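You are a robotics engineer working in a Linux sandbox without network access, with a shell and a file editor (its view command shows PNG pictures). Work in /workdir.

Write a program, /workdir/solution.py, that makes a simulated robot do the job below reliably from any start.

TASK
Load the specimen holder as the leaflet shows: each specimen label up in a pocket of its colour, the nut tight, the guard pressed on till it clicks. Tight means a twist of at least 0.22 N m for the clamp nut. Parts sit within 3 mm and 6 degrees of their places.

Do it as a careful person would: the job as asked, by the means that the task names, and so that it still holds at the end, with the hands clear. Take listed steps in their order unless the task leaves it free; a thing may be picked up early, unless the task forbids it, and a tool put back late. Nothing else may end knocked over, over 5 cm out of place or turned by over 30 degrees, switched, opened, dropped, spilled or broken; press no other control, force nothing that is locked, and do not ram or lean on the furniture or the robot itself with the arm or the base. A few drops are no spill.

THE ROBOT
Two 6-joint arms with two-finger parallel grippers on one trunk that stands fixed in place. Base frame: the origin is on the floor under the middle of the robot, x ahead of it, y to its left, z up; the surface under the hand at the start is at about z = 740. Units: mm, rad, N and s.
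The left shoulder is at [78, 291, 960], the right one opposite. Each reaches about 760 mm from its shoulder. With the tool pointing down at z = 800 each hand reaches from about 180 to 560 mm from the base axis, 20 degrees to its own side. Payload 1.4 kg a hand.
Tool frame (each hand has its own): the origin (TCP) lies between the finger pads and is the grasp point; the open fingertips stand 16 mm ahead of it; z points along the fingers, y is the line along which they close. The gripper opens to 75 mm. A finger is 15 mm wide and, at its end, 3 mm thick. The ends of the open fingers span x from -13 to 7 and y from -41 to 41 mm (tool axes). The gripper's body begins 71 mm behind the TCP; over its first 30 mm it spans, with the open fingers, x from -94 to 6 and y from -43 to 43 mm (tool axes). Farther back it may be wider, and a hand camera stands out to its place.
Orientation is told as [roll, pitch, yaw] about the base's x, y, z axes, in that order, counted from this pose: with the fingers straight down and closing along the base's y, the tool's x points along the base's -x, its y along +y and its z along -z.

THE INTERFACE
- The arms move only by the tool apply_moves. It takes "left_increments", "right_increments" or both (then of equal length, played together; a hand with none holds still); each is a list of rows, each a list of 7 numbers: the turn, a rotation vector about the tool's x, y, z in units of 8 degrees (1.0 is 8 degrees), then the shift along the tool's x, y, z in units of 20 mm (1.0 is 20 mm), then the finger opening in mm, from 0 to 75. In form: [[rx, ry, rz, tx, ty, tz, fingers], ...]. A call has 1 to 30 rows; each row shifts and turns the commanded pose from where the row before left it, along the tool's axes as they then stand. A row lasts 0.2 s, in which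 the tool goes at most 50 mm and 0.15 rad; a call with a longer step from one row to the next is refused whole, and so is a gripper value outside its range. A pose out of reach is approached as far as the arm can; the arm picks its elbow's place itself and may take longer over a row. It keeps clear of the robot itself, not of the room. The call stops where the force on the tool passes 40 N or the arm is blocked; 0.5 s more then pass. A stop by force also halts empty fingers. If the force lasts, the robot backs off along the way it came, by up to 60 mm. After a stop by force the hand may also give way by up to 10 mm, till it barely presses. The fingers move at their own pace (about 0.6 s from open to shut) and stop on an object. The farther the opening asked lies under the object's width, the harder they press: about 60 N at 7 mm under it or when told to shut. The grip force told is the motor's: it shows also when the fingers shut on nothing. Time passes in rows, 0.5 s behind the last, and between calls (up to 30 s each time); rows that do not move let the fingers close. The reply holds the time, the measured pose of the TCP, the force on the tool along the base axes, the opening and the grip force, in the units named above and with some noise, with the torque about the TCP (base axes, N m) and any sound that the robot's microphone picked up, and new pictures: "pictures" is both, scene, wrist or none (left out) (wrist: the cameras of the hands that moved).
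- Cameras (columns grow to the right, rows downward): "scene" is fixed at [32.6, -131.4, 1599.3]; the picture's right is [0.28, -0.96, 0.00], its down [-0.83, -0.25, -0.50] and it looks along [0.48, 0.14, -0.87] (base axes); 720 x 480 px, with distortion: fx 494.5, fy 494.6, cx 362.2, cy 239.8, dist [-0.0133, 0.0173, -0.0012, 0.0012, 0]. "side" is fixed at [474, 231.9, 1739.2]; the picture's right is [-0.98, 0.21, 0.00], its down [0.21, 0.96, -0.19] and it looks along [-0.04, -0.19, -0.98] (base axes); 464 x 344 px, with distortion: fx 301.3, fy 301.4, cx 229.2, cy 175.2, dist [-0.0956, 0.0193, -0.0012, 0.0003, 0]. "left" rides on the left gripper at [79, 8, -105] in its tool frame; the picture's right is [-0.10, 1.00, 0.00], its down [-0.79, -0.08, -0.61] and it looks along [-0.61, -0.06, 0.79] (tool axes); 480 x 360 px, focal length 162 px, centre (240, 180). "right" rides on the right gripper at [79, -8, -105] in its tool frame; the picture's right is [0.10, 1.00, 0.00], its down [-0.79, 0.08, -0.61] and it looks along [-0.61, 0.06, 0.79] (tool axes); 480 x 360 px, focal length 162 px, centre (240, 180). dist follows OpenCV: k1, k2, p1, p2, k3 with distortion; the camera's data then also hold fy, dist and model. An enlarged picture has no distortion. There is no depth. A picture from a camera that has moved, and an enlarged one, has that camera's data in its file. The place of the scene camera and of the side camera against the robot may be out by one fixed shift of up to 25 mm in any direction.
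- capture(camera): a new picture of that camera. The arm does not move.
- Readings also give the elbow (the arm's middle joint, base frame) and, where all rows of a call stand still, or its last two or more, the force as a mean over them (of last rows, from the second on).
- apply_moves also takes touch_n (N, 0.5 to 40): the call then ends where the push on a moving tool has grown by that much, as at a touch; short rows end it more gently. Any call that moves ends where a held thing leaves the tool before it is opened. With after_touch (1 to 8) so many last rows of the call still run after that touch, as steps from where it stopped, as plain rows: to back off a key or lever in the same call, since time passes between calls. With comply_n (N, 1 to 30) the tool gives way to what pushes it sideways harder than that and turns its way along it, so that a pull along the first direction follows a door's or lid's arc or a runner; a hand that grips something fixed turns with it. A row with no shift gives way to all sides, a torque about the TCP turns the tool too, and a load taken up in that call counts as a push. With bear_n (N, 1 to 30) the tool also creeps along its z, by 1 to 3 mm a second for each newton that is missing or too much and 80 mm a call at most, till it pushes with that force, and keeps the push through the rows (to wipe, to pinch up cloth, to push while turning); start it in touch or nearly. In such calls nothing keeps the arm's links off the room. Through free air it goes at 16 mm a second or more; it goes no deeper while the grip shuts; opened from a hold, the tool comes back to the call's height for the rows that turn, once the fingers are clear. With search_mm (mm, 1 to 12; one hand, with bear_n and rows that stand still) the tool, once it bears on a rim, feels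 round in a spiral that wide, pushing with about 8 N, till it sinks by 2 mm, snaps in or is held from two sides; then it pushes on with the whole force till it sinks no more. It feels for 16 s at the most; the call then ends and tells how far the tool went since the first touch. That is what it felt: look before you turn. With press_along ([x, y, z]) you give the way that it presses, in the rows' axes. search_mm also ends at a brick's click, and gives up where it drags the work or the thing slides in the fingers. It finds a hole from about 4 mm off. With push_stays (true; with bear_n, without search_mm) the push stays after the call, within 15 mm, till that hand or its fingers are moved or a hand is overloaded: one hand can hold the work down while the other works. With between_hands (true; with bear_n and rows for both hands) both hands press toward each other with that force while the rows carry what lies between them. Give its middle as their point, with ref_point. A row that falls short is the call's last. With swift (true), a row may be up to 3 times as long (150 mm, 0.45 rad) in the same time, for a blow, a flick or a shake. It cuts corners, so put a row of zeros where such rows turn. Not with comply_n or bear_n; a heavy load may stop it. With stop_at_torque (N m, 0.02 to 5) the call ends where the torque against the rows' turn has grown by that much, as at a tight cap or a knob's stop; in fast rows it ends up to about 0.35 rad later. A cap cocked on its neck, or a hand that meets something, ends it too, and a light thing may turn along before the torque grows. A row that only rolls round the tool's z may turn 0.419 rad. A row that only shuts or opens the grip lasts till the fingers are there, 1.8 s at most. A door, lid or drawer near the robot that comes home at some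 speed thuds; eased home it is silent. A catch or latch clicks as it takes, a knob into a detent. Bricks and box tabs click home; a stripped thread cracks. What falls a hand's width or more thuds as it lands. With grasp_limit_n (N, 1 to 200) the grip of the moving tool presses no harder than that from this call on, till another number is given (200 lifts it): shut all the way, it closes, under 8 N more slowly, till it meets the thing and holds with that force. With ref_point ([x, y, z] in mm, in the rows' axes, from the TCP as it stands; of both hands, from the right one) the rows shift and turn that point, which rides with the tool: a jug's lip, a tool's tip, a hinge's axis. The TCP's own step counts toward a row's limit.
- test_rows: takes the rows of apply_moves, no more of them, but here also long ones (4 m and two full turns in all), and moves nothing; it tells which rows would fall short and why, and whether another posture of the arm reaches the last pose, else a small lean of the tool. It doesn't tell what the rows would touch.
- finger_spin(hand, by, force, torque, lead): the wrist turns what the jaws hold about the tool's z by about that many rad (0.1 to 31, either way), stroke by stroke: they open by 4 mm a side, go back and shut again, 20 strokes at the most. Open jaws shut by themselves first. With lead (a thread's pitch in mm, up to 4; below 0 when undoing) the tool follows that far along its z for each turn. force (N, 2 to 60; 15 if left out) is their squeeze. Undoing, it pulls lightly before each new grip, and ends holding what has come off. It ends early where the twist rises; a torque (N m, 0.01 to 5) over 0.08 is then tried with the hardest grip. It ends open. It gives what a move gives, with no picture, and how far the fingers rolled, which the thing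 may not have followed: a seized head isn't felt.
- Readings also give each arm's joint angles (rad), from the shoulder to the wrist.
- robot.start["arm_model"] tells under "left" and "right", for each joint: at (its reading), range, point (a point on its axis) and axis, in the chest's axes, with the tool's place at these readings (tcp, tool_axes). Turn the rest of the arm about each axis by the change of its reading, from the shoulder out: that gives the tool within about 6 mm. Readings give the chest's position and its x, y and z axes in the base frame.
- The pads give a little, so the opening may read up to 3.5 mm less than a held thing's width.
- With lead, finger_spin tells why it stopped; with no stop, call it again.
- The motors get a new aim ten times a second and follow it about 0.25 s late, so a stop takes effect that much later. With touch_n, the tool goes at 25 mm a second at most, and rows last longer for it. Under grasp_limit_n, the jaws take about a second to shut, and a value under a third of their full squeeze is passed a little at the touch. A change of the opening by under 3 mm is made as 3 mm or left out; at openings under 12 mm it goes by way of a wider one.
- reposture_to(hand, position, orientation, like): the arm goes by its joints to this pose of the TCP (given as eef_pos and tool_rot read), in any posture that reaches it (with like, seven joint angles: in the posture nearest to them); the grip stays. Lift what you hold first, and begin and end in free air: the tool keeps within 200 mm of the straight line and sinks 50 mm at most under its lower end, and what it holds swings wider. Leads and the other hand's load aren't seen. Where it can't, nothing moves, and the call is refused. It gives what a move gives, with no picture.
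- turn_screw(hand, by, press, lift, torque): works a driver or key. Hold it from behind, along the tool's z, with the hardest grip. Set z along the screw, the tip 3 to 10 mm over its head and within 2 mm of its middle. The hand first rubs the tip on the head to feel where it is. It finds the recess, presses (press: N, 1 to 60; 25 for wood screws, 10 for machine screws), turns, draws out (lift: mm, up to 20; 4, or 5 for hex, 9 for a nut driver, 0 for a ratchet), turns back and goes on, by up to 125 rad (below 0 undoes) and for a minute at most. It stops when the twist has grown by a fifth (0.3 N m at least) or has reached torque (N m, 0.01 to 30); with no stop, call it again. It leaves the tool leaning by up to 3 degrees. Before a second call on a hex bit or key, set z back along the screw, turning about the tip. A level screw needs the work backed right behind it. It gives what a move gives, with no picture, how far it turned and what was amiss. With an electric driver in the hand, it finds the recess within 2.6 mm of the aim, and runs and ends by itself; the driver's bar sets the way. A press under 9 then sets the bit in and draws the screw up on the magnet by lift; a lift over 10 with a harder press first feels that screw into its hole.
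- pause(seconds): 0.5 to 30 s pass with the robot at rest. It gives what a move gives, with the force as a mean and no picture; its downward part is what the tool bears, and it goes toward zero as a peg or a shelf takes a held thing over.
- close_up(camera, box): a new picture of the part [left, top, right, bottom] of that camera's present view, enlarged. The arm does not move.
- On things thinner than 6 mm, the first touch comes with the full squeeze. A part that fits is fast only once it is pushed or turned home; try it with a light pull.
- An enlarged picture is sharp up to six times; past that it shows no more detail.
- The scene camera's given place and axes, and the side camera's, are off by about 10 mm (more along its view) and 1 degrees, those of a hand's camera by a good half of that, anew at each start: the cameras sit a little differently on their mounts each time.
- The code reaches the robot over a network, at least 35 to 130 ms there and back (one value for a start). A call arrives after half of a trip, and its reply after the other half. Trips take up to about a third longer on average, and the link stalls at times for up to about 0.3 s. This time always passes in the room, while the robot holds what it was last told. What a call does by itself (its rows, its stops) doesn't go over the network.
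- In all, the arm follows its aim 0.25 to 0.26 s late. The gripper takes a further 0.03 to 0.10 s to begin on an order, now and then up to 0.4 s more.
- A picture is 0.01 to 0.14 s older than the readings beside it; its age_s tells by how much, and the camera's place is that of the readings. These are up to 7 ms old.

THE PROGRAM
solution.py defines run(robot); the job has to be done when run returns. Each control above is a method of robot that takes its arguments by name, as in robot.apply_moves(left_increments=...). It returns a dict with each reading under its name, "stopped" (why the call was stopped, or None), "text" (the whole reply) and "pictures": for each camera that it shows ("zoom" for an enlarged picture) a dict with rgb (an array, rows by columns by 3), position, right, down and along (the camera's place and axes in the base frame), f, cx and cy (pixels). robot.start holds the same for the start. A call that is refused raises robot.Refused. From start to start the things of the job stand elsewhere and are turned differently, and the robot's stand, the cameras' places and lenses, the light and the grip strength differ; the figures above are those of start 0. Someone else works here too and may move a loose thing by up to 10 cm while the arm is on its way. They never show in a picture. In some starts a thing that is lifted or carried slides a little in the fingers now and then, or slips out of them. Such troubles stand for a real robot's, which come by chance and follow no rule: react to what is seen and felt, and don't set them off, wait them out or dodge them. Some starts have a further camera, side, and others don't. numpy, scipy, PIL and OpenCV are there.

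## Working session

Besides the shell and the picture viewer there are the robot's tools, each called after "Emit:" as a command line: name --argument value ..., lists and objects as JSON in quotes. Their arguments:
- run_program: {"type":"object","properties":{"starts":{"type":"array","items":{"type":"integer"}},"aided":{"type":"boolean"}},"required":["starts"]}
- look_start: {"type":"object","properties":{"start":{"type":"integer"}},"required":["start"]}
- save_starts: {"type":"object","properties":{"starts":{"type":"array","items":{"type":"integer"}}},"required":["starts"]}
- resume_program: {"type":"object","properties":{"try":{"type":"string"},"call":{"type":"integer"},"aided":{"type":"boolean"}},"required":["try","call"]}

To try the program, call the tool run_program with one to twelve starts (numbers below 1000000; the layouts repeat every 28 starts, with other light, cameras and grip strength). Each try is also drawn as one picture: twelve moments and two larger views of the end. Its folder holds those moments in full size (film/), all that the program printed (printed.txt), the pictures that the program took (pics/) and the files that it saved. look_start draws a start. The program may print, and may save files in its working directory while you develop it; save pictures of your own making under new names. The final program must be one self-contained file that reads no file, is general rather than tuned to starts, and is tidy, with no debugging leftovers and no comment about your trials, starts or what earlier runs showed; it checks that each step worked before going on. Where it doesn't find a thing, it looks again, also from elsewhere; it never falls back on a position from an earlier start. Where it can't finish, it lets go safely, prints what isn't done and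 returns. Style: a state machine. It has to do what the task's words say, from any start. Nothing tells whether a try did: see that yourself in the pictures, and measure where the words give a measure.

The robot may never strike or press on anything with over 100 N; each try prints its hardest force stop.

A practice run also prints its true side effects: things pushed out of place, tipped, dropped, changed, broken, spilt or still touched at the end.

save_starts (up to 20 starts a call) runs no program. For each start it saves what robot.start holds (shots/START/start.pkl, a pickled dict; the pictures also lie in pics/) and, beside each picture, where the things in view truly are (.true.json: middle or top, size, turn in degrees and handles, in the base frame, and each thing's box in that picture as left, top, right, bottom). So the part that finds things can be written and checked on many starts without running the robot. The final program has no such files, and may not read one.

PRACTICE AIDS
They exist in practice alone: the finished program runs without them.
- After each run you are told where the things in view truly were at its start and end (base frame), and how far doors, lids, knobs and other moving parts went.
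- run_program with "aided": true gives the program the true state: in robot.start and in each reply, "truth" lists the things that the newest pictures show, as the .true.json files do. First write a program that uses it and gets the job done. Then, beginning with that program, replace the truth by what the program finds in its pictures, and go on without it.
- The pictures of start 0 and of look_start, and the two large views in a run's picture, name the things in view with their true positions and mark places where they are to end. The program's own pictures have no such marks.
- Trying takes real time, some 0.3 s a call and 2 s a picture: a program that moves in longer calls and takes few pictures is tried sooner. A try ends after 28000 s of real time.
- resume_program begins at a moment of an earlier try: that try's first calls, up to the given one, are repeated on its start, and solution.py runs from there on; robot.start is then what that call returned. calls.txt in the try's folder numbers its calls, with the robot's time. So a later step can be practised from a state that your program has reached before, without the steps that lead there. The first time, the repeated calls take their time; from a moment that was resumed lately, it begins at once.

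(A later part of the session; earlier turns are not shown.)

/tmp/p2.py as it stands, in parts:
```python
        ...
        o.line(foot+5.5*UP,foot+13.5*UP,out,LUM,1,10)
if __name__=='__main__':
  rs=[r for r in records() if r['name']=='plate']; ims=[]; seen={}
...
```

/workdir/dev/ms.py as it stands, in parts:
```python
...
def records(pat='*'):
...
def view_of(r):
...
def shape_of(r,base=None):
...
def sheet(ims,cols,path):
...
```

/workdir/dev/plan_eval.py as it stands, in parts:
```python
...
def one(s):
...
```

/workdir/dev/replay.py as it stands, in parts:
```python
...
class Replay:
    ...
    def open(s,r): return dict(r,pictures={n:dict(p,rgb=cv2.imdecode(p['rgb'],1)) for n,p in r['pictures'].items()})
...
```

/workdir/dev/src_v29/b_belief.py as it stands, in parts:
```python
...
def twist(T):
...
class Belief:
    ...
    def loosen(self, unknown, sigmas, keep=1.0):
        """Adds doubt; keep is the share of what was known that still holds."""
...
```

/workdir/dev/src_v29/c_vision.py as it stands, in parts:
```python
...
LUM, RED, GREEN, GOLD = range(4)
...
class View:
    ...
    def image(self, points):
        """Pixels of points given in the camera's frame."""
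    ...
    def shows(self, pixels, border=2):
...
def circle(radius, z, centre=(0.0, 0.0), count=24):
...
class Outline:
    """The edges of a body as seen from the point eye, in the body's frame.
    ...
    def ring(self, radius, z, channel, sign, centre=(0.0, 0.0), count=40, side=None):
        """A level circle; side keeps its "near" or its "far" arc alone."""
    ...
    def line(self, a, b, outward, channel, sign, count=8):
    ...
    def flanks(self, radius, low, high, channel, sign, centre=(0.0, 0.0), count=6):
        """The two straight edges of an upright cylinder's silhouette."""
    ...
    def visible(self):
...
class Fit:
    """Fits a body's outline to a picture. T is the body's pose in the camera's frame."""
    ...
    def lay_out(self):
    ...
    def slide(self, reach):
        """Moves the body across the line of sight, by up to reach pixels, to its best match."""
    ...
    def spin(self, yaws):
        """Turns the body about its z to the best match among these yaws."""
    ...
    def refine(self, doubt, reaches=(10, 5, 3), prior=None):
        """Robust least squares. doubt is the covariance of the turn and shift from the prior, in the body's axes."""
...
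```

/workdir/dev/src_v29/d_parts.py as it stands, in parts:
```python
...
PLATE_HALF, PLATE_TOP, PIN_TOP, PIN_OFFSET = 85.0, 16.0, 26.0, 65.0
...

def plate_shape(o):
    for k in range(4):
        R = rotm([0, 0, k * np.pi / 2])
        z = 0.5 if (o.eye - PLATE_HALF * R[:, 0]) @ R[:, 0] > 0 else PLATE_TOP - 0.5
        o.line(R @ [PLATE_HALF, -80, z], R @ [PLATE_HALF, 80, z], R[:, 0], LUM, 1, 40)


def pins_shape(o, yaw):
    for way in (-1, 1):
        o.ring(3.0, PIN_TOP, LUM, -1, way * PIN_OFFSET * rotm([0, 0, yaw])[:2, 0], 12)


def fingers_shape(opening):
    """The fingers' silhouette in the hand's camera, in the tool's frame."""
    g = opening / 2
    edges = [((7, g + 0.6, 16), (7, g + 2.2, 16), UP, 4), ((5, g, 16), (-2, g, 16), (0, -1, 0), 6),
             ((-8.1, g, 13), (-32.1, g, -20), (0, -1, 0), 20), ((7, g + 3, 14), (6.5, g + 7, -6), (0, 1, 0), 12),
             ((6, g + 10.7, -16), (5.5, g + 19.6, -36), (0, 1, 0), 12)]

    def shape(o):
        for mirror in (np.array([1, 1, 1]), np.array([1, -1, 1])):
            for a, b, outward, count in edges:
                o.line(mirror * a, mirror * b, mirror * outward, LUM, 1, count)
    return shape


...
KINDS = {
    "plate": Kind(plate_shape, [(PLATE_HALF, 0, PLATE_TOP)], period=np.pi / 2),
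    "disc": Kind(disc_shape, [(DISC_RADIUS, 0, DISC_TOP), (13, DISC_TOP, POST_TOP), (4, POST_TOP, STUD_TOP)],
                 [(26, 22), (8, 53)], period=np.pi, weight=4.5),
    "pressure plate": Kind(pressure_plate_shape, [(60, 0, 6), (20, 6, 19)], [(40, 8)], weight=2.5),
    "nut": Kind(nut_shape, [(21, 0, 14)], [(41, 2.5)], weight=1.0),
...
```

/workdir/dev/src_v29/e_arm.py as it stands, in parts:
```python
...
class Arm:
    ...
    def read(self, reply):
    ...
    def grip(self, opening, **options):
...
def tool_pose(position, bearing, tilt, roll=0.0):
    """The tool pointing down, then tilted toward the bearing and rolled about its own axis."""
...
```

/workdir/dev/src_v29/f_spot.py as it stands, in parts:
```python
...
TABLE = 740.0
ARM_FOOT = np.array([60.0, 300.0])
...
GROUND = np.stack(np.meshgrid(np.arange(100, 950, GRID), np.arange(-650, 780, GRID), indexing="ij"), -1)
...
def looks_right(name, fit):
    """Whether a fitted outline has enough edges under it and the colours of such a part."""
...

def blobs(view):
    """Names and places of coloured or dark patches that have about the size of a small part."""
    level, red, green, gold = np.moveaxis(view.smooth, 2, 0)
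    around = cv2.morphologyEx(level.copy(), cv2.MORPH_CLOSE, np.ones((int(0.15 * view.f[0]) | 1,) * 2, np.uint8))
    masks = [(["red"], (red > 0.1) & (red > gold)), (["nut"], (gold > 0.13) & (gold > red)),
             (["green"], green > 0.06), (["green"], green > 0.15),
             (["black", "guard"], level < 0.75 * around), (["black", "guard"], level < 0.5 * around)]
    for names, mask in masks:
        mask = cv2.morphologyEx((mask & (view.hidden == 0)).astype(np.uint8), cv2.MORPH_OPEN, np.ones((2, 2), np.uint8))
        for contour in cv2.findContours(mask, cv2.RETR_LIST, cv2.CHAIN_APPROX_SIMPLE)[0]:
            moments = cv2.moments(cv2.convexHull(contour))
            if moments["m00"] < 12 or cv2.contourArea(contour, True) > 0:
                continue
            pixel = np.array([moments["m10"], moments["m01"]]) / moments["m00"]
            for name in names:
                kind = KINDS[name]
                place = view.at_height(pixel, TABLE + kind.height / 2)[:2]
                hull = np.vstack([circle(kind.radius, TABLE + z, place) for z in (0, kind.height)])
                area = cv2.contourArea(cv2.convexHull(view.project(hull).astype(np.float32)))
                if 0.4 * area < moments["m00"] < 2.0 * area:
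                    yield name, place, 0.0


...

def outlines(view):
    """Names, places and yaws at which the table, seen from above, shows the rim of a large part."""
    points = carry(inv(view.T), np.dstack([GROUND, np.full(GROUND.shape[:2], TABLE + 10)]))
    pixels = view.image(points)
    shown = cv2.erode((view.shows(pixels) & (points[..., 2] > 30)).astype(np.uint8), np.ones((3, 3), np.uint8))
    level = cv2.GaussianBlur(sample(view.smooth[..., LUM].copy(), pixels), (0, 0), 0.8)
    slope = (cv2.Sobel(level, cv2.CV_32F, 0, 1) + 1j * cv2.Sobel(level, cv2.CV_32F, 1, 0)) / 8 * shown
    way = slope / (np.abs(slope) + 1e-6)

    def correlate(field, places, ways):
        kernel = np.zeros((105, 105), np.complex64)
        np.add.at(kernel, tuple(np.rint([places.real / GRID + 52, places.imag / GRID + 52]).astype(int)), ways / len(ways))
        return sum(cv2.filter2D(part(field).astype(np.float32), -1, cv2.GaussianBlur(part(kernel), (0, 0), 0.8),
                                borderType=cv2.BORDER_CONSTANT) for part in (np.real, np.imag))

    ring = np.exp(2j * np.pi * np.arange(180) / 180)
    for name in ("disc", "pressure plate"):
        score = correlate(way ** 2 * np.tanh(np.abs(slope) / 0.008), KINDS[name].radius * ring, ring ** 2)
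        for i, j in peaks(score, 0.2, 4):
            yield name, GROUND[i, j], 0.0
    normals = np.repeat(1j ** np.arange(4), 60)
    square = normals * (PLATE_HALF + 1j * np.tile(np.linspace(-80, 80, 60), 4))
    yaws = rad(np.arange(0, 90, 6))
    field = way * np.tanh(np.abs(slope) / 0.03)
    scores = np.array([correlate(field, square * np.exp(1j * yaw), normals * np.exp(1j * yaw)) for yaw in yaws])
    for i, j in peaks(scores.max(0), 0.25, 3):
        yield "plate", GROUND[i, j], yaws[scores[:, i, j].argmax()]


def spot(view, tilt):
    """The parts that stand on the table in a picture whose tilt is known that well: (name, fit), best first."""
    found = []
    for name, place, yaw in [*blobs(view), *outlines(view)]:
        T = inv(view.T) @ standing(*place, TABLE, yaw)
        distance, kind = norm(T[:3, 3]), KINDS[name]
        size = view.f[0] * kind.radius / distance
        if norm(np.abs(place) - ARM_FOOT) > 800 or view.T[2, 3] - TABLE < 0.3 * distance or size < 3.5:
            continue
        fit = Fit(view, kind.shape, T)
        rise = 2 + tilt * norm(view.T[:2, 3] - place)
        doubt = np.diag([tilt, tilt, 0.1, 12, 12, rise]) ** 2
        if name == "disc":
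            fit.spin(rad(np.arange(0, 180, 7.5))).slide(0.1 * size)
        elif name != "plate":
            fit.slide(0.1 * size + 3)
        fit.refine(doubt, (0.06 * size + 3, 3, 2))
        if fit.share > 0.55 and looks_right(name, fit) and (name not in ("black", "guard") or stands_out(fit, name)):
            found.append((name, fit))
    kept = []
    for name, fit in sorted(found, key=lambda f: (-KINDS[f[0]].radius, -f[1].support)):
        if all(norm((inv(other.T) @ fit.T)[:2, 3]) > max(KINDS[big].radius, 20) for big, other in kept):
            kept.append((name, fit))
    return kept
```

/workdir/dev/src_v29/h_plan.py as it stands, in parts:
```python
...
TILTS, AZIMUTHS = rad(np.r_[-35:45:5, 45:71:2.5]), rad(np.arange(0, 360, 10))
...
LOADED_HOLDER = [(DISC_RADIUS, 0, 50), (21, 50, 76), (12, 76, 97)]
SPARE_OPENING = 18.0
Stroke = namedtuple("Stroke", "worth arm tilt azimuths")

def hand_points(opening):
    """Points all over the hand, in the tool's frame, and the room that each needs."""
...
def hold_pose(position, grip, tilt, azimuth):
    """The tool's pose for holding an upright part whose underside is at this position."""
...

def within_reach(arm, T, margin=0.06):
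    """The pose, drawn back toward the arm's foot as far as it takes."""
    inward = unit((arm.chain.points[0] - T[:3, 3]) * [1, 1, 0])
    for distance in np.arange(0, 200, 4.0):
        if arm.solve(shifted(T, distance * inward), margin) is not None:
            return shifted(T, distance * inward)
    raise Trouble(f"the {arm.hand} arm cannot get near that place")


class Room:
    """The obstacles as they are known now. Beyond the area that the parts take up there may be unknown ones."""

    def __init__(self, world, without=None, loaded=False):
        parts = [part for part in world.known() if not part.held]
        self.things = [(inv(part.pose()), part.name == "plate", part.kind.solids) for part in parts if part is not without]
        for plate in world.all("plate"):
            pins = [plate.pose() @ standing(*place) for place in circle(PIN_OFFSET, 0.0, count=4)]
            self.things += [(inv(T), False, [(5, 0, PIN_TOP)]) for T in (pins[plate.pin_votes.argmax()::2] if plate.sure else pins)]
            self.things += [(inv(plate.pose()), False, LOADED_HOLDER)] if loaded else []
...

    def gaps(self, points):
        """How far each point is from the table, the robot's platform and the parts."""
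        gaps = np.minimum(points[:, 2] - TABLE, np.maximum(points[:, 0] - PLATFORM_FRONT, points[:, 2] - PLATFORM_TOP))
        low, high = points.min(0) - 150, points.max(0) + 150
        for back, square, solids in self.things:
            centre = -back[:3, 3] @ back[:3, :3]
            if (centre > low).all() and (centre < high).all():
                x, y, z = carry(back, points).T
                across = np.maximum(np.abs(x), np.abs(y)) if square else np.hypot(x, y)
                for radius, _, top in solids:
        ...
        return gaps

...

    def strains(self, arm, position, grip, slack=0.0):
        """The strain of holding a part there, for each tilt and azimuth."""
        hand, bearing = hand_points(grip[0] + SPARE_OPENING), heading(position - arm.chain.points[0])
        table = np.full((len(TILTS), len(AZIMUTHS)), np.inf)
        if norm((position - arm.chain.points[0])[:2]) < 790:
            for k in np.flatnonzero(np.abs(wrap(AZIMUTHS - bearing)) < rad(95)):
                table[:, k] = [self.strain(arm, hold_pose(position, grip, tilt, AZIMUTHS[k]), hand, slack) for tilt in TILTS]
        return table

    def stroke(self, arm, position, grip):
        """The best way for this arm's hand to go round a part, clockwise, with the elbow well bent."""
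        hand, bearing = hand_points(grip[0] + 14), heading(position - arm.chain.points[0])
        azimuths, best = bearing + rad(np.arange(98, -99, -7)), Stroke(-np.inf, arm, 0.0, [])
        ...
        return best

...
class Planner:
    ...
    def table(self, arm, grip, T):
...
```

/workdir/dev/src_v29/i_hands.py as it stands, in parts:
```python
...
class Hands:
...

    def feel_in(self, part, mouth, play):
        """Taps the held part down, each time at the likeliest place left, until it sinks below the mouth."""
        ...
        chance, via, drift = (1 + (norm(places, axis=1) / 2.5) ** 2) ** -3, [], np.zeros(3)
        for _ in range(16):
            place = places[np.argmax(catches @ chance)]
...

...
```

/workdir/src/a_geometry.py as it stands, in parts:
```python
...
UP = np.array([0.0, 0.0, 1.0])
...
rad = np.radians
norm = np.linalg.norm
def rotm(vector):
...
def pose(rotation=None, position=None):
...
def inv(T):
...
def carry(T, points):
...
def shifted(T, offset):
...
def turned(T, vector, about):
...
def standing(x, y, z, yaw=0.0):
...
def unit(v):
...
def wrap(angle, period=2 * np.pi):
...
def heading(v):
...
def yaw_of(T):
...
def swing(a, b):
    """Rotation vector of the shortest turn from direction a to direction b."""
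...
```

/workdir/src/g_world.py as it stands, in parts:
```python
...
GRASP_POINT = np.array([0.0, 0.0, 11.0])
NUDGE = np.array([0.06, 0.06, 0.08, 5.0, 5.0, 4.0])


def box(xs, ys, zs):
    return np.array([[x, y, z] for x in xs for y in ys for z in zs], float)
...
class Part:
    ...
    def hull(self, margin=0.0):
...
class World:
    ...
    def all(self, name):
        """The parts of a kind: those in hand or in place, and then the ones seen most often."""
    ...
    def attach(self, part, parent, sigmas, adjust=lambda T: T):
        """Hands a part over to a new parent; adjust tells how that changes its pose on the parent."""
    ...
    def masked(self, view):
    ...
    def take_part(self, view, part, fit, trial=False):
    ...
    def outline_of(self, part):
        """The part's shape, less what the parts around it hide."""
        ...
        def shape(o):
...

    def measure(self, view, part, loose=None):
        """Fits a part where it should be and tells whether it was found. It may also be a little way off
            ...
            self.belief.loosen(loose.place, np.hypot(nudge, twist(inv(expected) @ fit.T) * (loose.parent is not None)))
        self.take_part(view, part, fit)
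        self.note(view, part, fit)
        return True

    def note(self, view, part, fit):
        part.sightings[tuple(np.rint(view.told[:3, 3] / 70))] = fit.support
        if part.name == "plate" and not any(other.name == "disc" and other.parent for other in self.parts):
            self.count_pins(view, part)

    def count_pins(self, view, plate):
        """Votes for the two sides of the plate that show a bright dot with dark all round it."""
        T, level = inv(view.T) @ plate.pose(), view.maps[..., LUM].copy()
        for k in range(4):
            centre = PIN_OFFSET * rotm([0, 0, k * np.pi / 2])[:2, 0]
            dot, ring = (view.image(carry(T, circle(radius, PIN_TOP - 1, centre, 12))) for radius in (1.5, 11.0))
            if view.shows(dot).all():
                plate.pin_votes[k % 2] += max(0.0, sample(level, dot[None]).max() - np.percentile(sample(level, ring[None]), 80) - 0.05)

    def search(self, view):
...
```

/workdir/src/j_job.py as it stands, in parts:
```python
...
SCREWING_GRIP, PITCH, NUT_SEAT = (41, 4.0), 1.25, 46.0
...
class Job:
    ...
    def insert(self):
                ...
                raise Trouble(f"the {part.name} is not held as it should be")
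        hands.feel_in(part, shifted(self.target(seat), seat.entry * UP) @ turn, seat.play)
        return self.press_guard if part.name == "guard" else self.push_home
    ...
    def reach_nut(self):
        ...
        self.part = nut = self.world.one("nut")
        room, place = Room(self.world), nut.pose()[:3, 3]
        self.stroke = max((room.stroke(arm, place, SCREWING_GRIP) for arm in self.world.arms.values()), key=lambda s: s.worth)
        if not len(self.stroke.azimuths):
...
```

View /tmp/m.png

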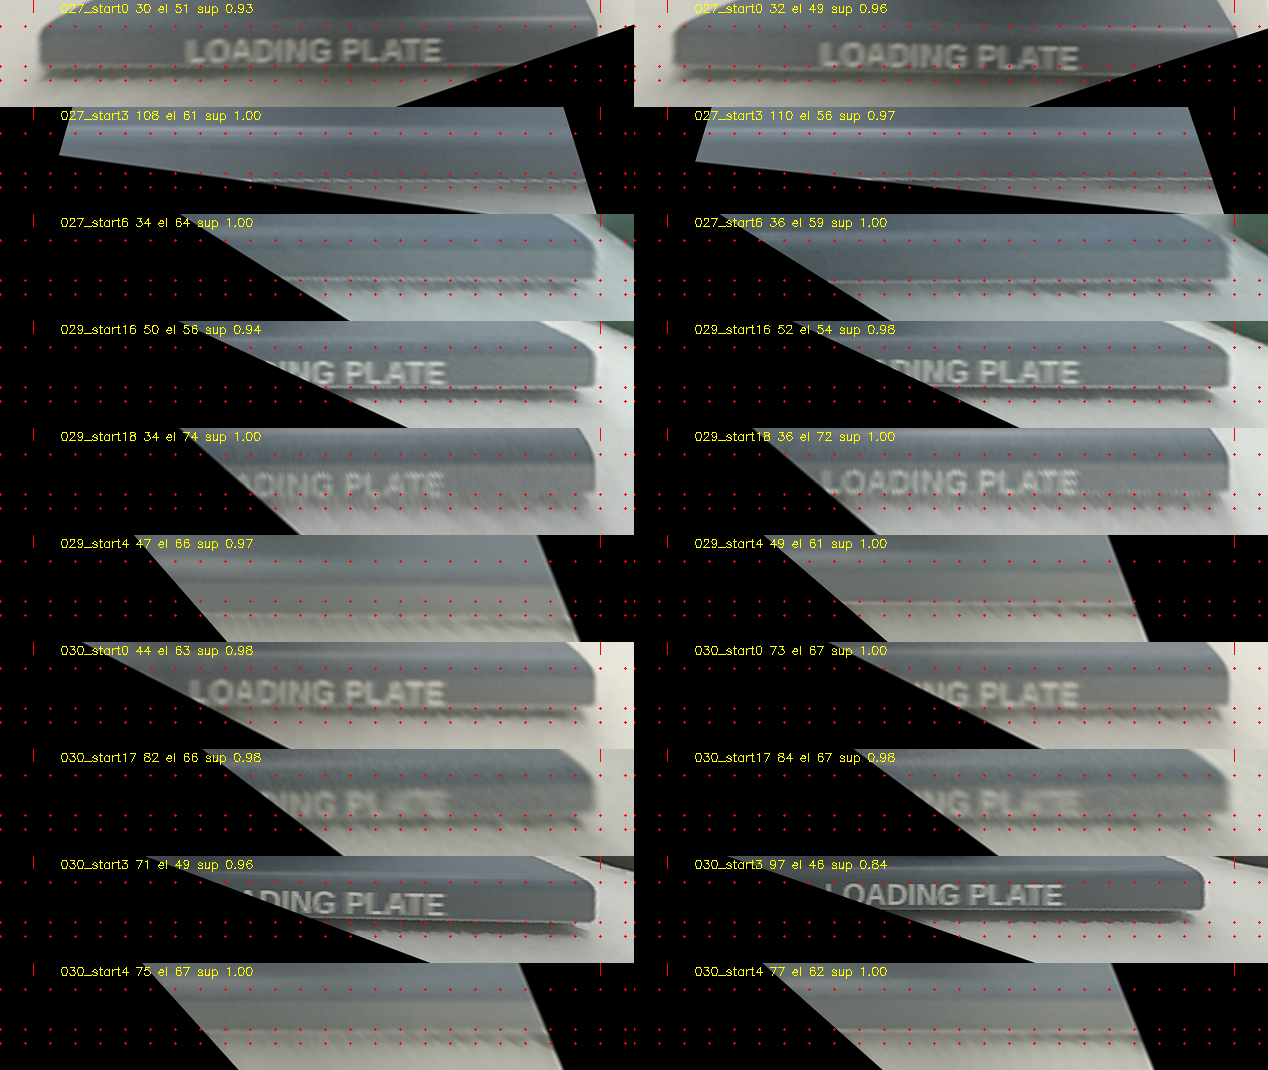

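```bash
cd /workdir; cat > /tmp/p3.py <<'E'
exec(open('/tmp/p2.py').read().split("if __name__")[0])
rs=[r for r in records() if r['name']=='plate']; ims=[]
first={}
for r in records():
    if r['name']=='disc' and not r['held'] and not r['table']: first.setdefault(r['run'],r['n'])
for r in rs:
    if r['n']>=first.get(r['run'],1e9): continue
    v=view_of(r); f=Fit(v,shape_of(r,plate2),r['after']).refine(r['doubt']*3+np.diag(0.2*NUDGE)**2,(12,8,4,3),r['T']); eye=inv(f.T)[:3,3]
    for way in (-1,1):
        c=way*65*rotm([0,0,r['pin']])[:2,0]
        def sh(o):
            o.line(np.append(c,17),np.append(c,26),[1,0,0],0,0,6)
        o=Outline(eye); shape_of(r,sh)(o); vis=o.visible()
        if len(vis)<4 or not v.shows(v.image(carry(f.T,vis[:,:3]))).all(): continue
        side=np.cross(UP,unit(np.append(eye[:2]-c,0)))
        y,z=np.meshgrid(np.arange(-10,10,0.1),np.arange(34,8,-0.1)); P=np.append(c,0)+y[...,None]*side+z[...,None]*UP
        im=cv2.remap((255*(v.rgb[:,:,::-1]/255.)**0.6).astype(np.uint8),*np.moveaxis(v.image(carry(f.T,P)).astype(np.float32),2,0),cv2.INTER_CUBIC)
        for yy in (-4,4):
            for zz in (16,20,24,26): cv2.circle(im,(int((yy+10)*10),int((34-zz)*10)),1,(0,0,255),-1)
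        cv2.putText(im,f"{r['run']} {r['n']} el {np.degrees(np.arctan2(eye[2]-20,norm(eye[:2]-c))):.0f}",(2,12),0,0.4,(0,255,255),1); ims.append(im)
print(len(ims)); sheet(ims[:21],7,'/tmp/m.png')
E
python /tmp/p3.py
```

```text
16
```

View /tmp/m.png

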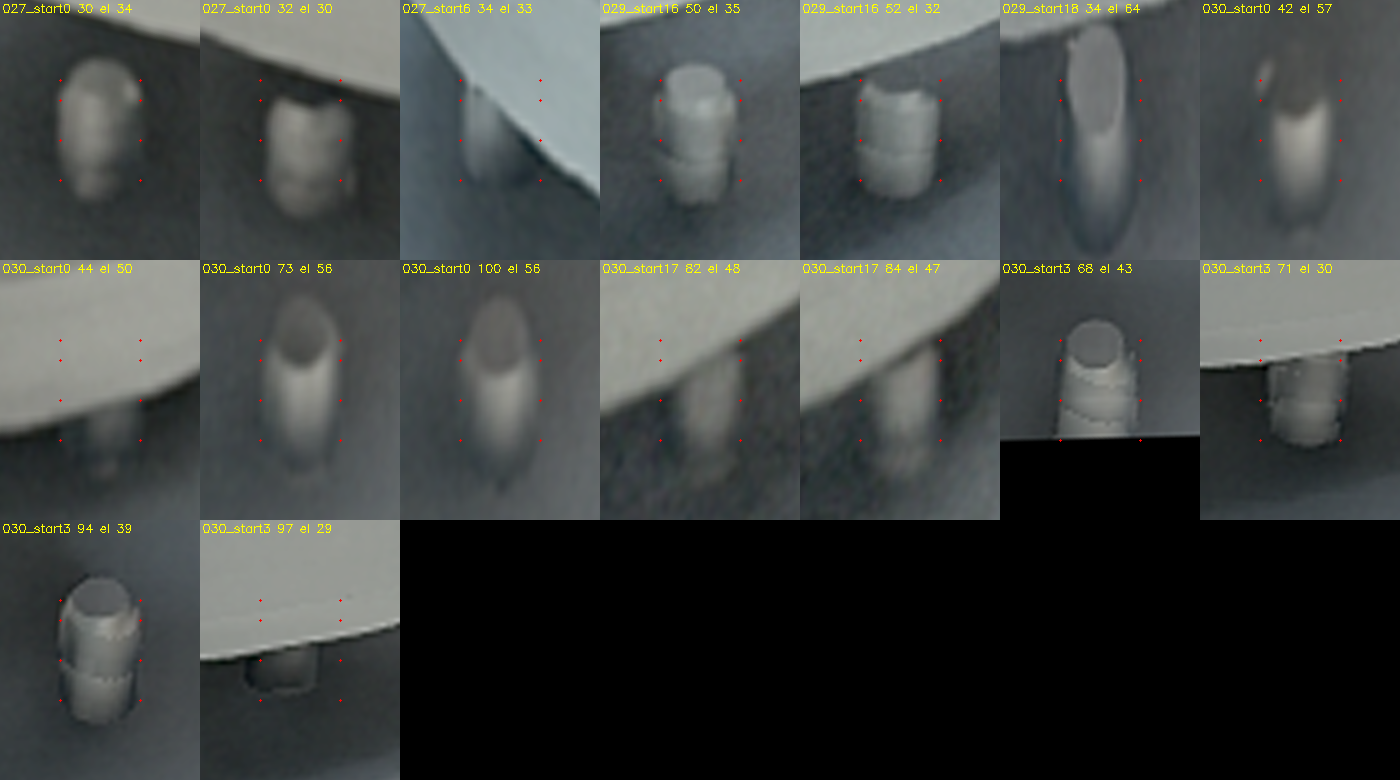

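```bash
cd /workdir; grep -n "def unit" -A3 src/a_geometry.py; grep -n "hold_pose\|\.strains(\|\.stroke(\|\.outside(\|cleared\|spot(" src/*.py dev/*eval.py | cut -c1-170; cat dev/plan_eval.py
```

```text
62:def unit(v):
63-    return np.asarray(v, float) / max(norm(v), 1e-12)
64-
65-
src/f_spot.py:110:def spot(view, tilt):
src/g_world.py:98:        self.parts, self.cleared = [], [np.array([[200.0, -40], [200, 40], [300, 0]])]
src/g_world.py:248:            found, waiting = spot(view, tilt), [part for part in self.parts if part.parent is None]
src/h_plan.py:23:def hold_pose(position, grip, tilt, azimuth):
src/h_plan.py:48:        corners = np.vstack([part.hull()[:, :2] for part in parts if part.sure] + world.cleared)
src/h_plan.py:80:        stray = self.outside(points[::3]) - 18 - 92 * np.clip((points[::3, 2] - TABLE - 95) / 30, 0, 1)
src/h_plan.py:92:                table[:, k] = [self.strain(arm, hold_pose(position, grip, tilt, AZIMUTHS[k]), hand, slack) for tilt in TILTS]
src/h_plan.py:100:            poses = [hold_pose(position, grip, tilt, azimuth) for azimuth in azimuths]
src/h_plan.py:113:        spare = -self.outside(places) + 10
src/h_plan.py:135:            if self.gaps(swept).min() > 16 and (swept[self.outside(swept) > 50, 2] > TABLE + 115).all():
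src/h_plan.py:176:            table = self.before.strains(arm, T[:3, 3], grip, self.slack) if T is self.source else self.after.strains(arm, T[:3, 3], grip)
src/h_plan.py:188:        return min(self.after.strains(arm, self.source[:3, 3], grip).min() for arm, grip in self.ways) > self.picking(self.source) + 6
src/h_plan.py:237:                choices = [hold_pose(tip, (0, 8), tilt, heading(tip - arm.chain.points[0])) @ standing(0, 0, 0, roll) for tilt in TILTS[-16:]]
src/i_hands.py:93:        self.approach(move.arm, part, lambda: hold_pose(part.pose()[:3, 3], move.grip, move.tilt, move.azimuth),
src/i_hands.py:116:            self.world.cleared.append(part.hull()[:, :2])
src/j_job.py:209:        self.stroke = max((room.stroke(arm, place, SCREWING_GRIP) for arm in self.world.arms.values()), key=lambda s: s.worth)
src/j_job.py:246:        poses = [hold_pose(nut.pose()[:3, 3], SCREWING_GRIP, stroke.tilt, x) for x in stroke.azimuths[::-1]]
src/j_job.py:250:        goal = hold_pose(nut.pose()[:3, 3], SCREWING_GRIP, stroke.tilt, stroke.azimuths[0])
dev/plan_eval.py:16:            if m.arm: say(p.name,m); w.cleared.append(p.hull()[:,:2]); p.place.value=m.target
dev/plan_eval.py:21:                P=Planner(w,p); w.cleared.append(p.hull()[:,:2])
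dev/spot_eval.py:8:    v=View(load(f)); t0=time.process_time(); got=spot(v,0.025,list(KINDS)); dt=time.process_time()-t0
dev/stroke_eval.py:9:    w.cleared+=[p.hull()[:,:2] for p in w.parts]
dev/stroke_eval.py:15:    st=max((room.stroke(a,place,SCREWING_GRIP) for a in w.arms.values()),key=lambda s:s.worth)
dev/stroke_eval.py:16:    qs=np.array([st.arm.solve(hold_pose(place,SCREWING_GRIP,st.tilt,x)) for x in st.azimuths])
exec(open('/workdir/dev/off.py').read())
from multiprocessing import Pool
NAME={'loading plate':'plate','holder disc':'disc','black specimen':'black','green specimen':'green','red specimen':'red','pressure plate':'pressure plate','clamp nut':'nut','thread guard':'guard'}
class R: pass
def one(s):
    r=R(); r.start=pickle.load(open(f'/workdir/shots/{s}/start.pkl','rb')); w=World(r); t0=time.process_time()
    for t in truth(s):
        if t['name'] in NAME:
            w.parts.append(Part(NAME[t['name']],w.belief.add(standing(*t['centre'][:2],TABLE,rad(t['yaw']-90)),ON_TABLE))); w.parts[-1].sightings={1:1,2:1}; w.parts[-1].pin_votes[0]=1
    plate=w.one('plate').pose(); D=plate@standing(0,0,16); out=[]; free=list(POCKETS)
    far=lambda p:min(norm((p.pose()[:3,3]-a.chain.points[0])[:2]) for a in w.arms.values())
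    say=lambda name,m:out.append(f"{name[:3]}{'' if m.final else '>'}{m.arm.hand[0].upper()}{np.degrees(m.tilt):.0f}{'s' if m.grip!=KINDS[name].grips[0] else ''}/{m.cost:.0f}")
    for p in w.known():
        if p.name not in ('plate','disc') and (P:=Planner(w,p,True)).hemmed_in():
            m=P.relay(P.picking,Move(np.inf)); out.append('EARLY')
            if m.arm: say(p.name,m); w.cleared.append(p.hull()[:,:2]); p.place.value=m.target
    for name in ['disc','black','green','red','pressure plate','nut','guard']:
        for p in w.all(name):
            for n in range(4):
                seats=[D] if name=='disc' else [D@standing(*c,2) for k,c in free if k==name] if name in TINT else [D@standing(0,0,{'pressure plate':26,'nut':52,'guard':59}[name])]
                P=Planner(w,p); w.cleared.append(p.hull()[:,:2])
                if name=='disc' and n==0: out.append(f'[{far(p):.0f} {P.picking(P.source):.0f}]')
                if name=='disc' and P.picking(P.source)>14:
                    a,ps=P.drag()
                    if a:
                        ps=[P.source@T for T in ps]; d=(carry(ps[-1],[0,0,16])-carry(ps[0],[0,0,16]))*[1,1,0]; p.place.value=shifted(P.source,d)
                        out.append(f'DRAG{norm(d):.0f}@{np.degrees(np.arccos(-ps[0][2,2])):.0f}-{np.degrees(np.arccos(-ps[-1][2,2])):.0f}r{np.degrees(a.solve(ps[0])[5]):.0f}c{max(P.after.strain(a,T,hand_points(0)) for T in ps):.0f}[{far(p):.0f}]'); continue
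                m=P.plan(seats,6+4*n)
                if not np.isfinite(m.cost): out.append(f'{name[:3]}:NONE({far(p):.0f})'); p.place.value=seats[0]; break
                if m.cost>7 or n or name=='disc': say(name,m)
                p.place.value=m.target
                if m.final: free=[(k,c) for k,c in free if norm((D@standing(*c,2)-m.target)[:3,3])>1]; break
    return f'{s} '+' '.join(out)+f' ({time.process_time()-t0:.0f}s)'
if __name__=='__main__':
    cv2.setNumThreads(1)
    for l in Pool(2).map(one,[int(a) for a in sys.argv[1:]] or range(20),1): print(l)
```

```bash
cd /workdir; cat > /tmp/ed.py <<'E'
def sub(f,a,b,n=1):
    f='/workdir/src/'+[x for x in __import__('os').listdir('/workdir/src') if x.startswith(f+'_')][0]
    s=open(f).read(); assert s.count(a)==n,(f,a,s.count(a)); open(f,'w').write(s.replace(a,b))
def cut(f,a,b,new):
    f='/workdir/src/'+[x for x in __import__('os').listdir('/workdir/src') if x.startswith(f+'_')][0]
    s=open(f).read(); i=s.index(a); j=s.index(b,i) if b else len(s); open(f,'w').write(s[:i]+new+s[j:])
E
python - <<'E'
exec(open('/tmp/ed.py').read())
cut('d','def plate_shape','def fingers_shape','''def plate_shape(o):
    """The slab stands on feet and has a shadow under it: from close by, its near edges are no use."""
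    sides = circle(1.0, 0.0, count=4)
    near = sides @ o.eye > PLATE_HALF
    for k, (outward, onward) in enumerate(zip(sides, np.roll(sides, -1, 0))):
        if not near[k] or norm(o.eye) > 260:
            middle = PLATE_HALF * outward + (2.0 if near[k] else PLATE_TOP - 0.5) * UP
            o.line(middle - 80 * onward, middle + 80 * onward, outward, LUM, 1, 40)
        if near[k] != near[(k + 1) % 4]:
            corner = (PLATE_HALF - 2) * (outward + onward)
            across = unit(np.cross(UP, corner - o.eye))
            across *= np.sign(across @ corner)
            o.line(corner + 2 * across + 5.5 * UP, corner + 2 * across + 13.5 * UP, across, LUM, 1, 14)


def pins_shape(o, yaw):
    for way in (-1, 1):
        centre = way * PIN_OFFSET * rotm([0, 0, yaw])[:2, 0]
        o.ring(2.9, PIN_TOP, LUM, -1, centre, 10, side="far")
        o.flanks(3.7, PLATE_TOP + 2, PIN_TOP - 2, LUM, -1, centre, 4)


''')
# spotting at another level
sub('f','def blobs(view):','def blobs(view, ground):')
sub('f','TABLE + kind.height / 2','ground + kind.height / 2')
sub('f','circle(kind.radius, TABLE + z, place)','circle(kind.radius, ground + z, place)')
sub('f','def outlines(view):','def outlines(view, ground):')
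sub('f','np.full(GROUND.shape[:2], TABLE + 10)','np.full(GROUND.shape[:2], ground + 10)')
sub('f','''def spot(view, tilt):
    """The parts that stand on the table in a picture whose tilt is known that well: (name, fit), best first."""
    found = []
    for name, place, yaw in [*blobs(view), *outlines(view)]:
        T = inv(view.T) @ standing(*place, TABLE, yaw)
''','''def spot(view, tilt, ground=TABLE, names=tuple(KINDS)):
    """The parts that stand at the ground's height in a picture whose tilt is known that well: (name, fit), best first."""
    found = []
    for name, place, yaw in [*blobs(view, ground), *outlines(view, ground)]:
        T = inv(view.T) @ standing(*place, ground, yaw)
''')
sub('f','if norm(np.abs(place) - ARM_FOOT) > 800 or view.T[2, 3] - TABLE < 0.3 * distance or size < 3.5:','if name not in names or norm(np.abs(place) - ARM_FOOT) > 800 or view.T[2, 3] - ground < 0.3 * distance or size < 3.5:')
# world
sub('g','''NUDGE = np.array([0.06, 0.06, 0.08, 5.0, 5.0, 4.0])
''','''NUDGE = np.array([0.06, 0.06, 0.08, 5.0, 5.0, 4.0])
SLID = NUDGE * [0.03, 0.03, 1, 1, 1, 0.1]
FALLEN = np.array([0.15, 0.15, 0.3, 12.0, 12.0, 8.0])
''')
sub('g','[], [np.array([[200.0, -40], [200, 40], [300, 0]])]','[], []')
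cut('g','    def measure(self','    def note(self','''    def guesses(self, part, loose):
        """Steps by which a part may be off, each with the doubt that is left, the likeliest first:
        it may have been nudged, have swung in the fingers, or have fallen onto something."""
        nudge = NUDGE if loose and loose.parent else SLID
        yield np.eye(4), 0.1 * nudge
        if loose:
            yield np.eye(4), nudge
        if part.held:
            for angle in (-0.18, 0.18, -0.36, 0.36):
                yield inv(part.place.value) @ turned(part.place.value, [0, angle, 0], GRASP_POINT), nudge
        elif loose is part and part.name != "plate":
            yield np.eye(4), SLID * [1, 1, 4, 2.5, 2.5, 1]
            for lean, rise in product([np.zeros(3), *circle(0.25, 0.0, count=4)], (8, 22)):
                yield pose(rotm(lean), rise * UP), FALLEN

    def fit_from(self, view, part, T, doubt):
        spread = view.f[0] / norm(T[:3, 3]) * np.sqrt(np.linalg.eigvalsh(doubt[3:, 3:])[-1])
        fit = Fit(view, self.outline_of(part), T).slide(2.5 * spread + 2)
        if part.name == "nut":
            T = T @ standing(0, 0, 0, yaw_of(inv(T) @ fit.spin(rad(np.arange(-9, 12, 3.75))).T))
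        return fit.refine(doubt, (22, 13)[:int(spread > 25)] + (min(0.5 * spread, 10) + 3, 4, 3), T)

    def is_twin(self, view, part, fit):
        """Whether the fit lies on another part of the same kind."""
        return any(norm((view.T @ fit.T - other.pose())[:3, 3]) < 12 for other in self.all(part.name) if other is not part)

    def measure(self, view, part, loose=None):
        """Fits a part where it should be and tells whether it was found. It may also be some way off
        if a loose part is named, itself or one under it, which then is taken to have moved."""
        expected, doubt = self.belief.doubt(lambda: inv(view.camera.pose()) @ part.pose(), view.camera.unknowns + part.unknowns)
        if expected[2, 3] < 40 or len(Fit(view, self.outline_of(part), expected).lay_out()[0]) < 10:
            return False
        choices = []
        for k, (step, extra) in enumerate(self.guesses(part, loose)):
            fit = self.fit_from(view, part, expected @ step, 1.5 * doubt + np.diag(extra) ** 2)
            if fit.support > 0.65 and fit.support * fit.count > 14:
                if self.take_part(view, part, fit, trial=True) < (30 if loose else 12):
                    choices.append((fit.support + 0.1 * (k == 0), fit, 0.0))
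                elif loose and fit.support > 0.78 and not self.is_twin(view, part, fit) and (k < 2 or looks_right(part.name, fit)):
                    choices.append((fit.support, fit, np.hypot(extra if k else 10 * extra, twist(step))))
            if choices and (k or fit.support > 0.85):
                break
        if choices:
            _, fit, surprise = max(choices, key=lambda choice: choice[0])
            self.belief.loosen((loose or part).place, surprise)
            self.take_part(view, part, fit)
            self.note(view, part, fit)
        return bool(choices)

''')
sub('g','''                self.take_part(view, part, fit)
                self.note(view, part, fit)

    def match(''','''                self.take_part(view, part, fit)
                self.note(view, part, fit)
        for part in self.parts:
            if not part.sightings and self.one("plate"):
                self.search_holder(self.masked(view), part)

    def search_holder(self, view, part):
        """Looks for a lost part on top of the plate and of what stands on that."""
        to_plate = inv(self.one("plate").pose()) @ view.T
        fits = [fit for height in (16, 30, 45, 60) for _, fit in spot(view, 0.1, TABLE + height, [part.name])
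                if np.abs((to_plate @ fit.T)[:2, 3]).max() < PLATE_HALF + 30 and not self.is_twin(view, part, fit)]
        if fits:
            fit = max(fits, key=lambda fit: fit.support)
            self.attach(part, None, FALLEN, lambda _: view.T @ fit.T)
            self.take_part(view, part, fit)
            self.note(view, part, fit)

    def match(''')
sub('g','''        return any(norm((view.T @ fit.T - other.pose())[:3, 3]) < 12 for other in self.all(part.name) if other is not part)
''','''        sight = unit(fit.T[:3, 3])
        return any(norm(np.cross(sight, (inv(view.T) @ other.pose())[:3, 3])) < 15 for other in self.all(part.name) if other is not part)
''')
# planning
cut('h','def hold_pose','def within_reach','''def hold_pose(place, grip, tilt, azimuth):
    """The tool's pose for holding a part that has this pose. The tilt counts from the part's axis."""
    T = tool_pose(np.zeros(3), azimuth, tilt)
    T = shifted(T, (grip[1] + 5 * np.cos(tilt) + max(7 * np.sin(tilt), -4 * np.sin(tilt))) * UP - T[:3, :3] @ GRASP_POINT)
    return pose(rotm(swing(UP, place[:3, 2])), place[:3, 3]) @ T


''')
sub('h','''class Room:
''','''class Area:
    """The convex area round some points, seen from above."""

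    def __init__(self, points):
        corners = cv2.convexHull(np.vstack(points)[:, :2].astype(np.float32))[:, 0].astype(float)
        sides = np.roll(corners, -1, 0) - corners
        self.normals = sides[:, ::-1] * [1, -1] / norm(sides, axis=1)[:, None]
        self.offsets = (corners * self.normals).sum(1)

    def outside(self, points):
        return (points[:, :2] @ self.normals.T - self.offsets).max(1)


class Room:
''')
sub('h','''    """The obstacles as they are known now. Beyond the area that the parts take up there may be unknown ones."""''','''    """The obstacles as they are known now. Beyond the area that the parts take up there may be unknown ones, or no table."""''')
cut('h','        corners = np.vstack([part.hull()','    def gaps(','''        taken = [part.hull() for part in parts if part.sure] + world.cleared
        self.table_top, self.free_air = Area(taken or [UNDER_THE_HANDS]), Area(taken + [UNDER_THE_HANDS])

''')
sub('h','''SPARE_OPENING = 18.0
''','''UNDER_THE_HANDS = np.array([[200.0, -40, TABLE], [200, 40, TABLE], [300, 0, TABLE]])
SPARE_OPENING = 18.0
''')
sub('h','stray = self.outside(','stray = self.free_air.outside(')
sub('h','swept[self.outside(swept)','swept[self.free_air.outside(swept)')
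sub('h','spare = -self.outside(places) + 10','spare = radius / 6 - self.table_top.outside(places)')
cut('h','    def strains(self','        table = np.full(','''    def strains(self, arm, place, grip, slack=0.0):
        """The strain of holding a part at this pose, for each tilt and azimuth."""
        hand, way = hand_points(grip[0] + SPARE_OPENING), place[:3, 3] - arm.chain.points[0]
''')
sub('h','if norm((position - arm.chain.points[0])[:2]) < 790:','if norm(way[:2]) < 790:')
sub('h','wrap(AZIMUTHS - bearing)) < rad(95)','wrap(AZIMUTHS - heading(way))) < rad(95)')
sub('h','hold_pose(position, grip, tilt, AZIMUTHS[k])','hold_pose(place, grip, tilt, AZIMUTHS[k])')
sub('h','def stroke(self, arm, position, grip):','def stroke(self, arm, place, grip):')
sub('h','hand_points(grip[0] + 14), heading(position - arm.chain.points[0])','hand_points(grip[0] + 14), heading(place[:3, 3] - arm.chain.points[0])')
sub('h','[hold_pose(position, grip, tilt, azimuth) for','[hold_pose(place, grip, tilt, azimuth) for')
sub('h','self.before.strains(arm, T[:3, 3], grip, self.slack) if T is self.source else self.after.strains(arm, T[:3, 3], grip)','self.before.strains(arm, T, grip, self.slack) if T is self.source else self.after.strains(arm, T, grip)')
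sub('h','self.after.strains(arm, self.source[:3, 3], grip)','self.after.strains(arm, self.source, grip)')
sub('h','''                choices = [hold_pose(tip, (0, 8), tilt, heading(tip - arm.chain.points[0])) @ standing(0, 0, 0, roll) for tilt in TILTS[-16:]]
''','''                bearing = heading(tip - arm.chain.points[0])
                choices = [hold_pose(standing(*tip), (0, 8), tilt, bearing) @ standing(0, 0, 0, roll) for tilt in TILTS[-16:]]
''')
sub('i','hold_pose(part.pose()[:3, 3], move.grip','hold_pose(part.pose(), move.grip')
sub('i','self.world.cleared.append(part.hull()[:, :2])','self.world.cleared.append(part.hull())')
sub('i','def feel_in(self, part, mouth, play):','def feel_in(self, part, mouth, play, taps):')
sub('i','for _ in range(16):','for _ in range(taps):')
sub('j','@ turn, seat.play)','@ turn, seat.play, min(6 + 4 * self.troubles, 16))')
sub('j','room, place = Room(self.world), nut.pose()[:3, 3]\n        self.stroke = max((room.stroke(arm, place,','room = Room(self.world)\n        self.stroke = max((room.stroke(arm, nut.pose(),')
sub('j','hold_pose(nut.pose()[:3, 3], SCREWING_GRIP','hold_pose(nut.pose(), SCREWING_GRIP',2)
E
sed -i 's/p.hull()\[:,:2\]/p.hull()/g' dev/plan_eval.py dev/stroke_eval.py; cat dev/spot_eval.py; grep -n "def standing" -A3 src/a_geometry.py; time python dev/plan_eval.py
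```

```text
exec(open('/workdir/dev/off.py').read())
from collections import Counter
from multiprocessing import Pool
cv2.setNumThreads(1)
NAME={'loading plate':'plate','holder disc':'disc','black specimen':'black','green specimen':'green','red specimen':'red','pressure plate':'pressure plate','clamp nut':'nut','thread guard':'guard'}
def one(a):
    s,cam=a; f=f'/workdir/shots/{s}/pics/000_{cam}.png'
    v=View(load(f)); t0=time.process_time(); got=spot(v,0.025,list(KINDS)); dt=time.process_time()-t0
    th=[t for t in json.load(open(f[:-4]+'.true.json'))['things'] if t['name'] in NAME and 'box' in t]
    allt=[t for t in truth(s%28) if t['name'] in NAME]
    out=[]; used=set()
    for n,fit in got:
        P=(v.T@fit.T)[:3,3]; m=[t for t in allt if NAME[t['name']]==n and norm(P[:2]-t['centre'][:2])<60]
        px=v.image(fit.T[:3,3])
        if m: t=min(m,key=lambda t:norm(P[:2]-t['centre'][:2])); used.add(tuple(t['centre'])); out.append(('ok',n,f,px,fit.support))
        else: out.append(('false',n,f,px,fit.support))
    for t in th:
        if tuple(t['centre']) not in used: b=t['box']; out.append(('miss',NAME[t['name']],f,np.array([b[0]+b[2],b[1]+b[3]])/2,0))
    return out,dt
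if __name__=='__main__':
    jobs=[(s,c) for s in list(range(20))+list(range(28,48)) for c in('scene','side')]
    R=Pool(2).map(one,jobs); E=[e for o,_ in R for e in o]; print('time',np.mean([d for _,d in R]))
    C=Counter((e[1],e[0]) for e in E)
    for k in KINDS: print(k,[C[k,w] for w in('ok','miss','false')],'support ok p5',np.percentile([e[4] for e in E if e[:2]==('ok',k)] or [0],5).round(2))
    ims=[]
    for e in sorted([e for e in E if e[0]!='ok'],key=lambda e:e[:2]):
        big=e[1] in('plate','disc','pressure plate'); w=110 if big else 44
        im=cv2.resize(cv2.getRectSubPix(cv2.imread(e[2]),(w,w),tuple(map(float,e[3]))),(88,88)); cv2.putText(im,f'{e[0][0]} {e[1][:5]}',(1,10),0,0.4,(0,255,255) if e[0]=='miss' else (0,0,255)); cv2.putText(im,e[2].split('/')[3]+e[2][-7:-4]+f' {e[4]:.1f}',(1,85),0,0.35,(255,0,255)); ims.append(im)
    sheet(ims[:160],cols=16)
53:def standing(x, y, z, yaw=0.0):
54-    return pose(rotm([0, 0, yaw]), [x, y, z])
55-
56-
0 [699 7] dis>L55/23 disL40/8 bla>R-10/8 blaR20/2 blaR35/8 greR35/7 greR30/8 preL40/7 (53s)
1 [607 2] disL35/4 (22s)
2 [513 1] disL20/2 bla>R30/11 blaL15/2 redL40/11 (34s)
3 [751 31] DRAG81@53-35r48c6[670] disL55/35 bla>R-10/9 blaR20/2 blaR40/11 greL40/8 redR40/12 pre>L25/11 preR30/3 (60s)
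4 [523 1] disL35/6 blaL35/8 blaR35/8 greL40/11 redR45/18 (46s)
5 [566 1] disL30/5 greR35/9 greR40/11 guaR30/11 (58s)
6 [682 5] disR48/18 redR35/8 preR40/7 (24s)
7 [695 6] dis>L53/22 disL40/7 blaR35/8 blaL40/9 (28s)
8 [760 inf] DRAG101@52-30r-48c7[659] dis>L45/19 disR25/3 blaR35/8 greR40/9 redR30/8 redR35/15 preL40/8 nutL40/8 (51s)
9 [700 7] dis>L58s/28 disL40/10 guaR30/9 (35s)
10 [721 9] dis>L63s/36 disL48/16 redR30/8 pre>L20/9 preR20/2 gua>R-10/10 guaR30/3 (40s)
11 [676 4] disL48/20 redR35/8 preL40/8 gua>R-10/10 guaR30/3 (59s)
12 [635 3] disL40/7 guaR30/8 (33s)
13 [673 4] disL45/15 blaR35/12 redR35/9 (34s)
14 [708 8] dis>L58s/32 disL45/14 blaR35/8 greR30/9 redR35/8 gua>L5/11 guaR30/3 (44s)
15 [446 0] disL15/1 gre>R-10/8 greL15/1 redR30/8 (43s)
16 [730 10] dis>L65s/44 disL50/22 blaL48/19 greR35/7 redR35/9 redR45/16 preL45/13 guaR35s/10 (51s)
17 EARLY gua>R55s/35 [698 6] dis>L55/23 disL40/8 redR40/11 nutL40/8 (46s)
18 EARLY gua>L48/10 [467 0] disL25/3 greR40/11 redR40/12 (46s)
19 [455 0] disL10/1 (25s)
real	7m3.934s
user	13m53.445s
sys	0m0.625s
```

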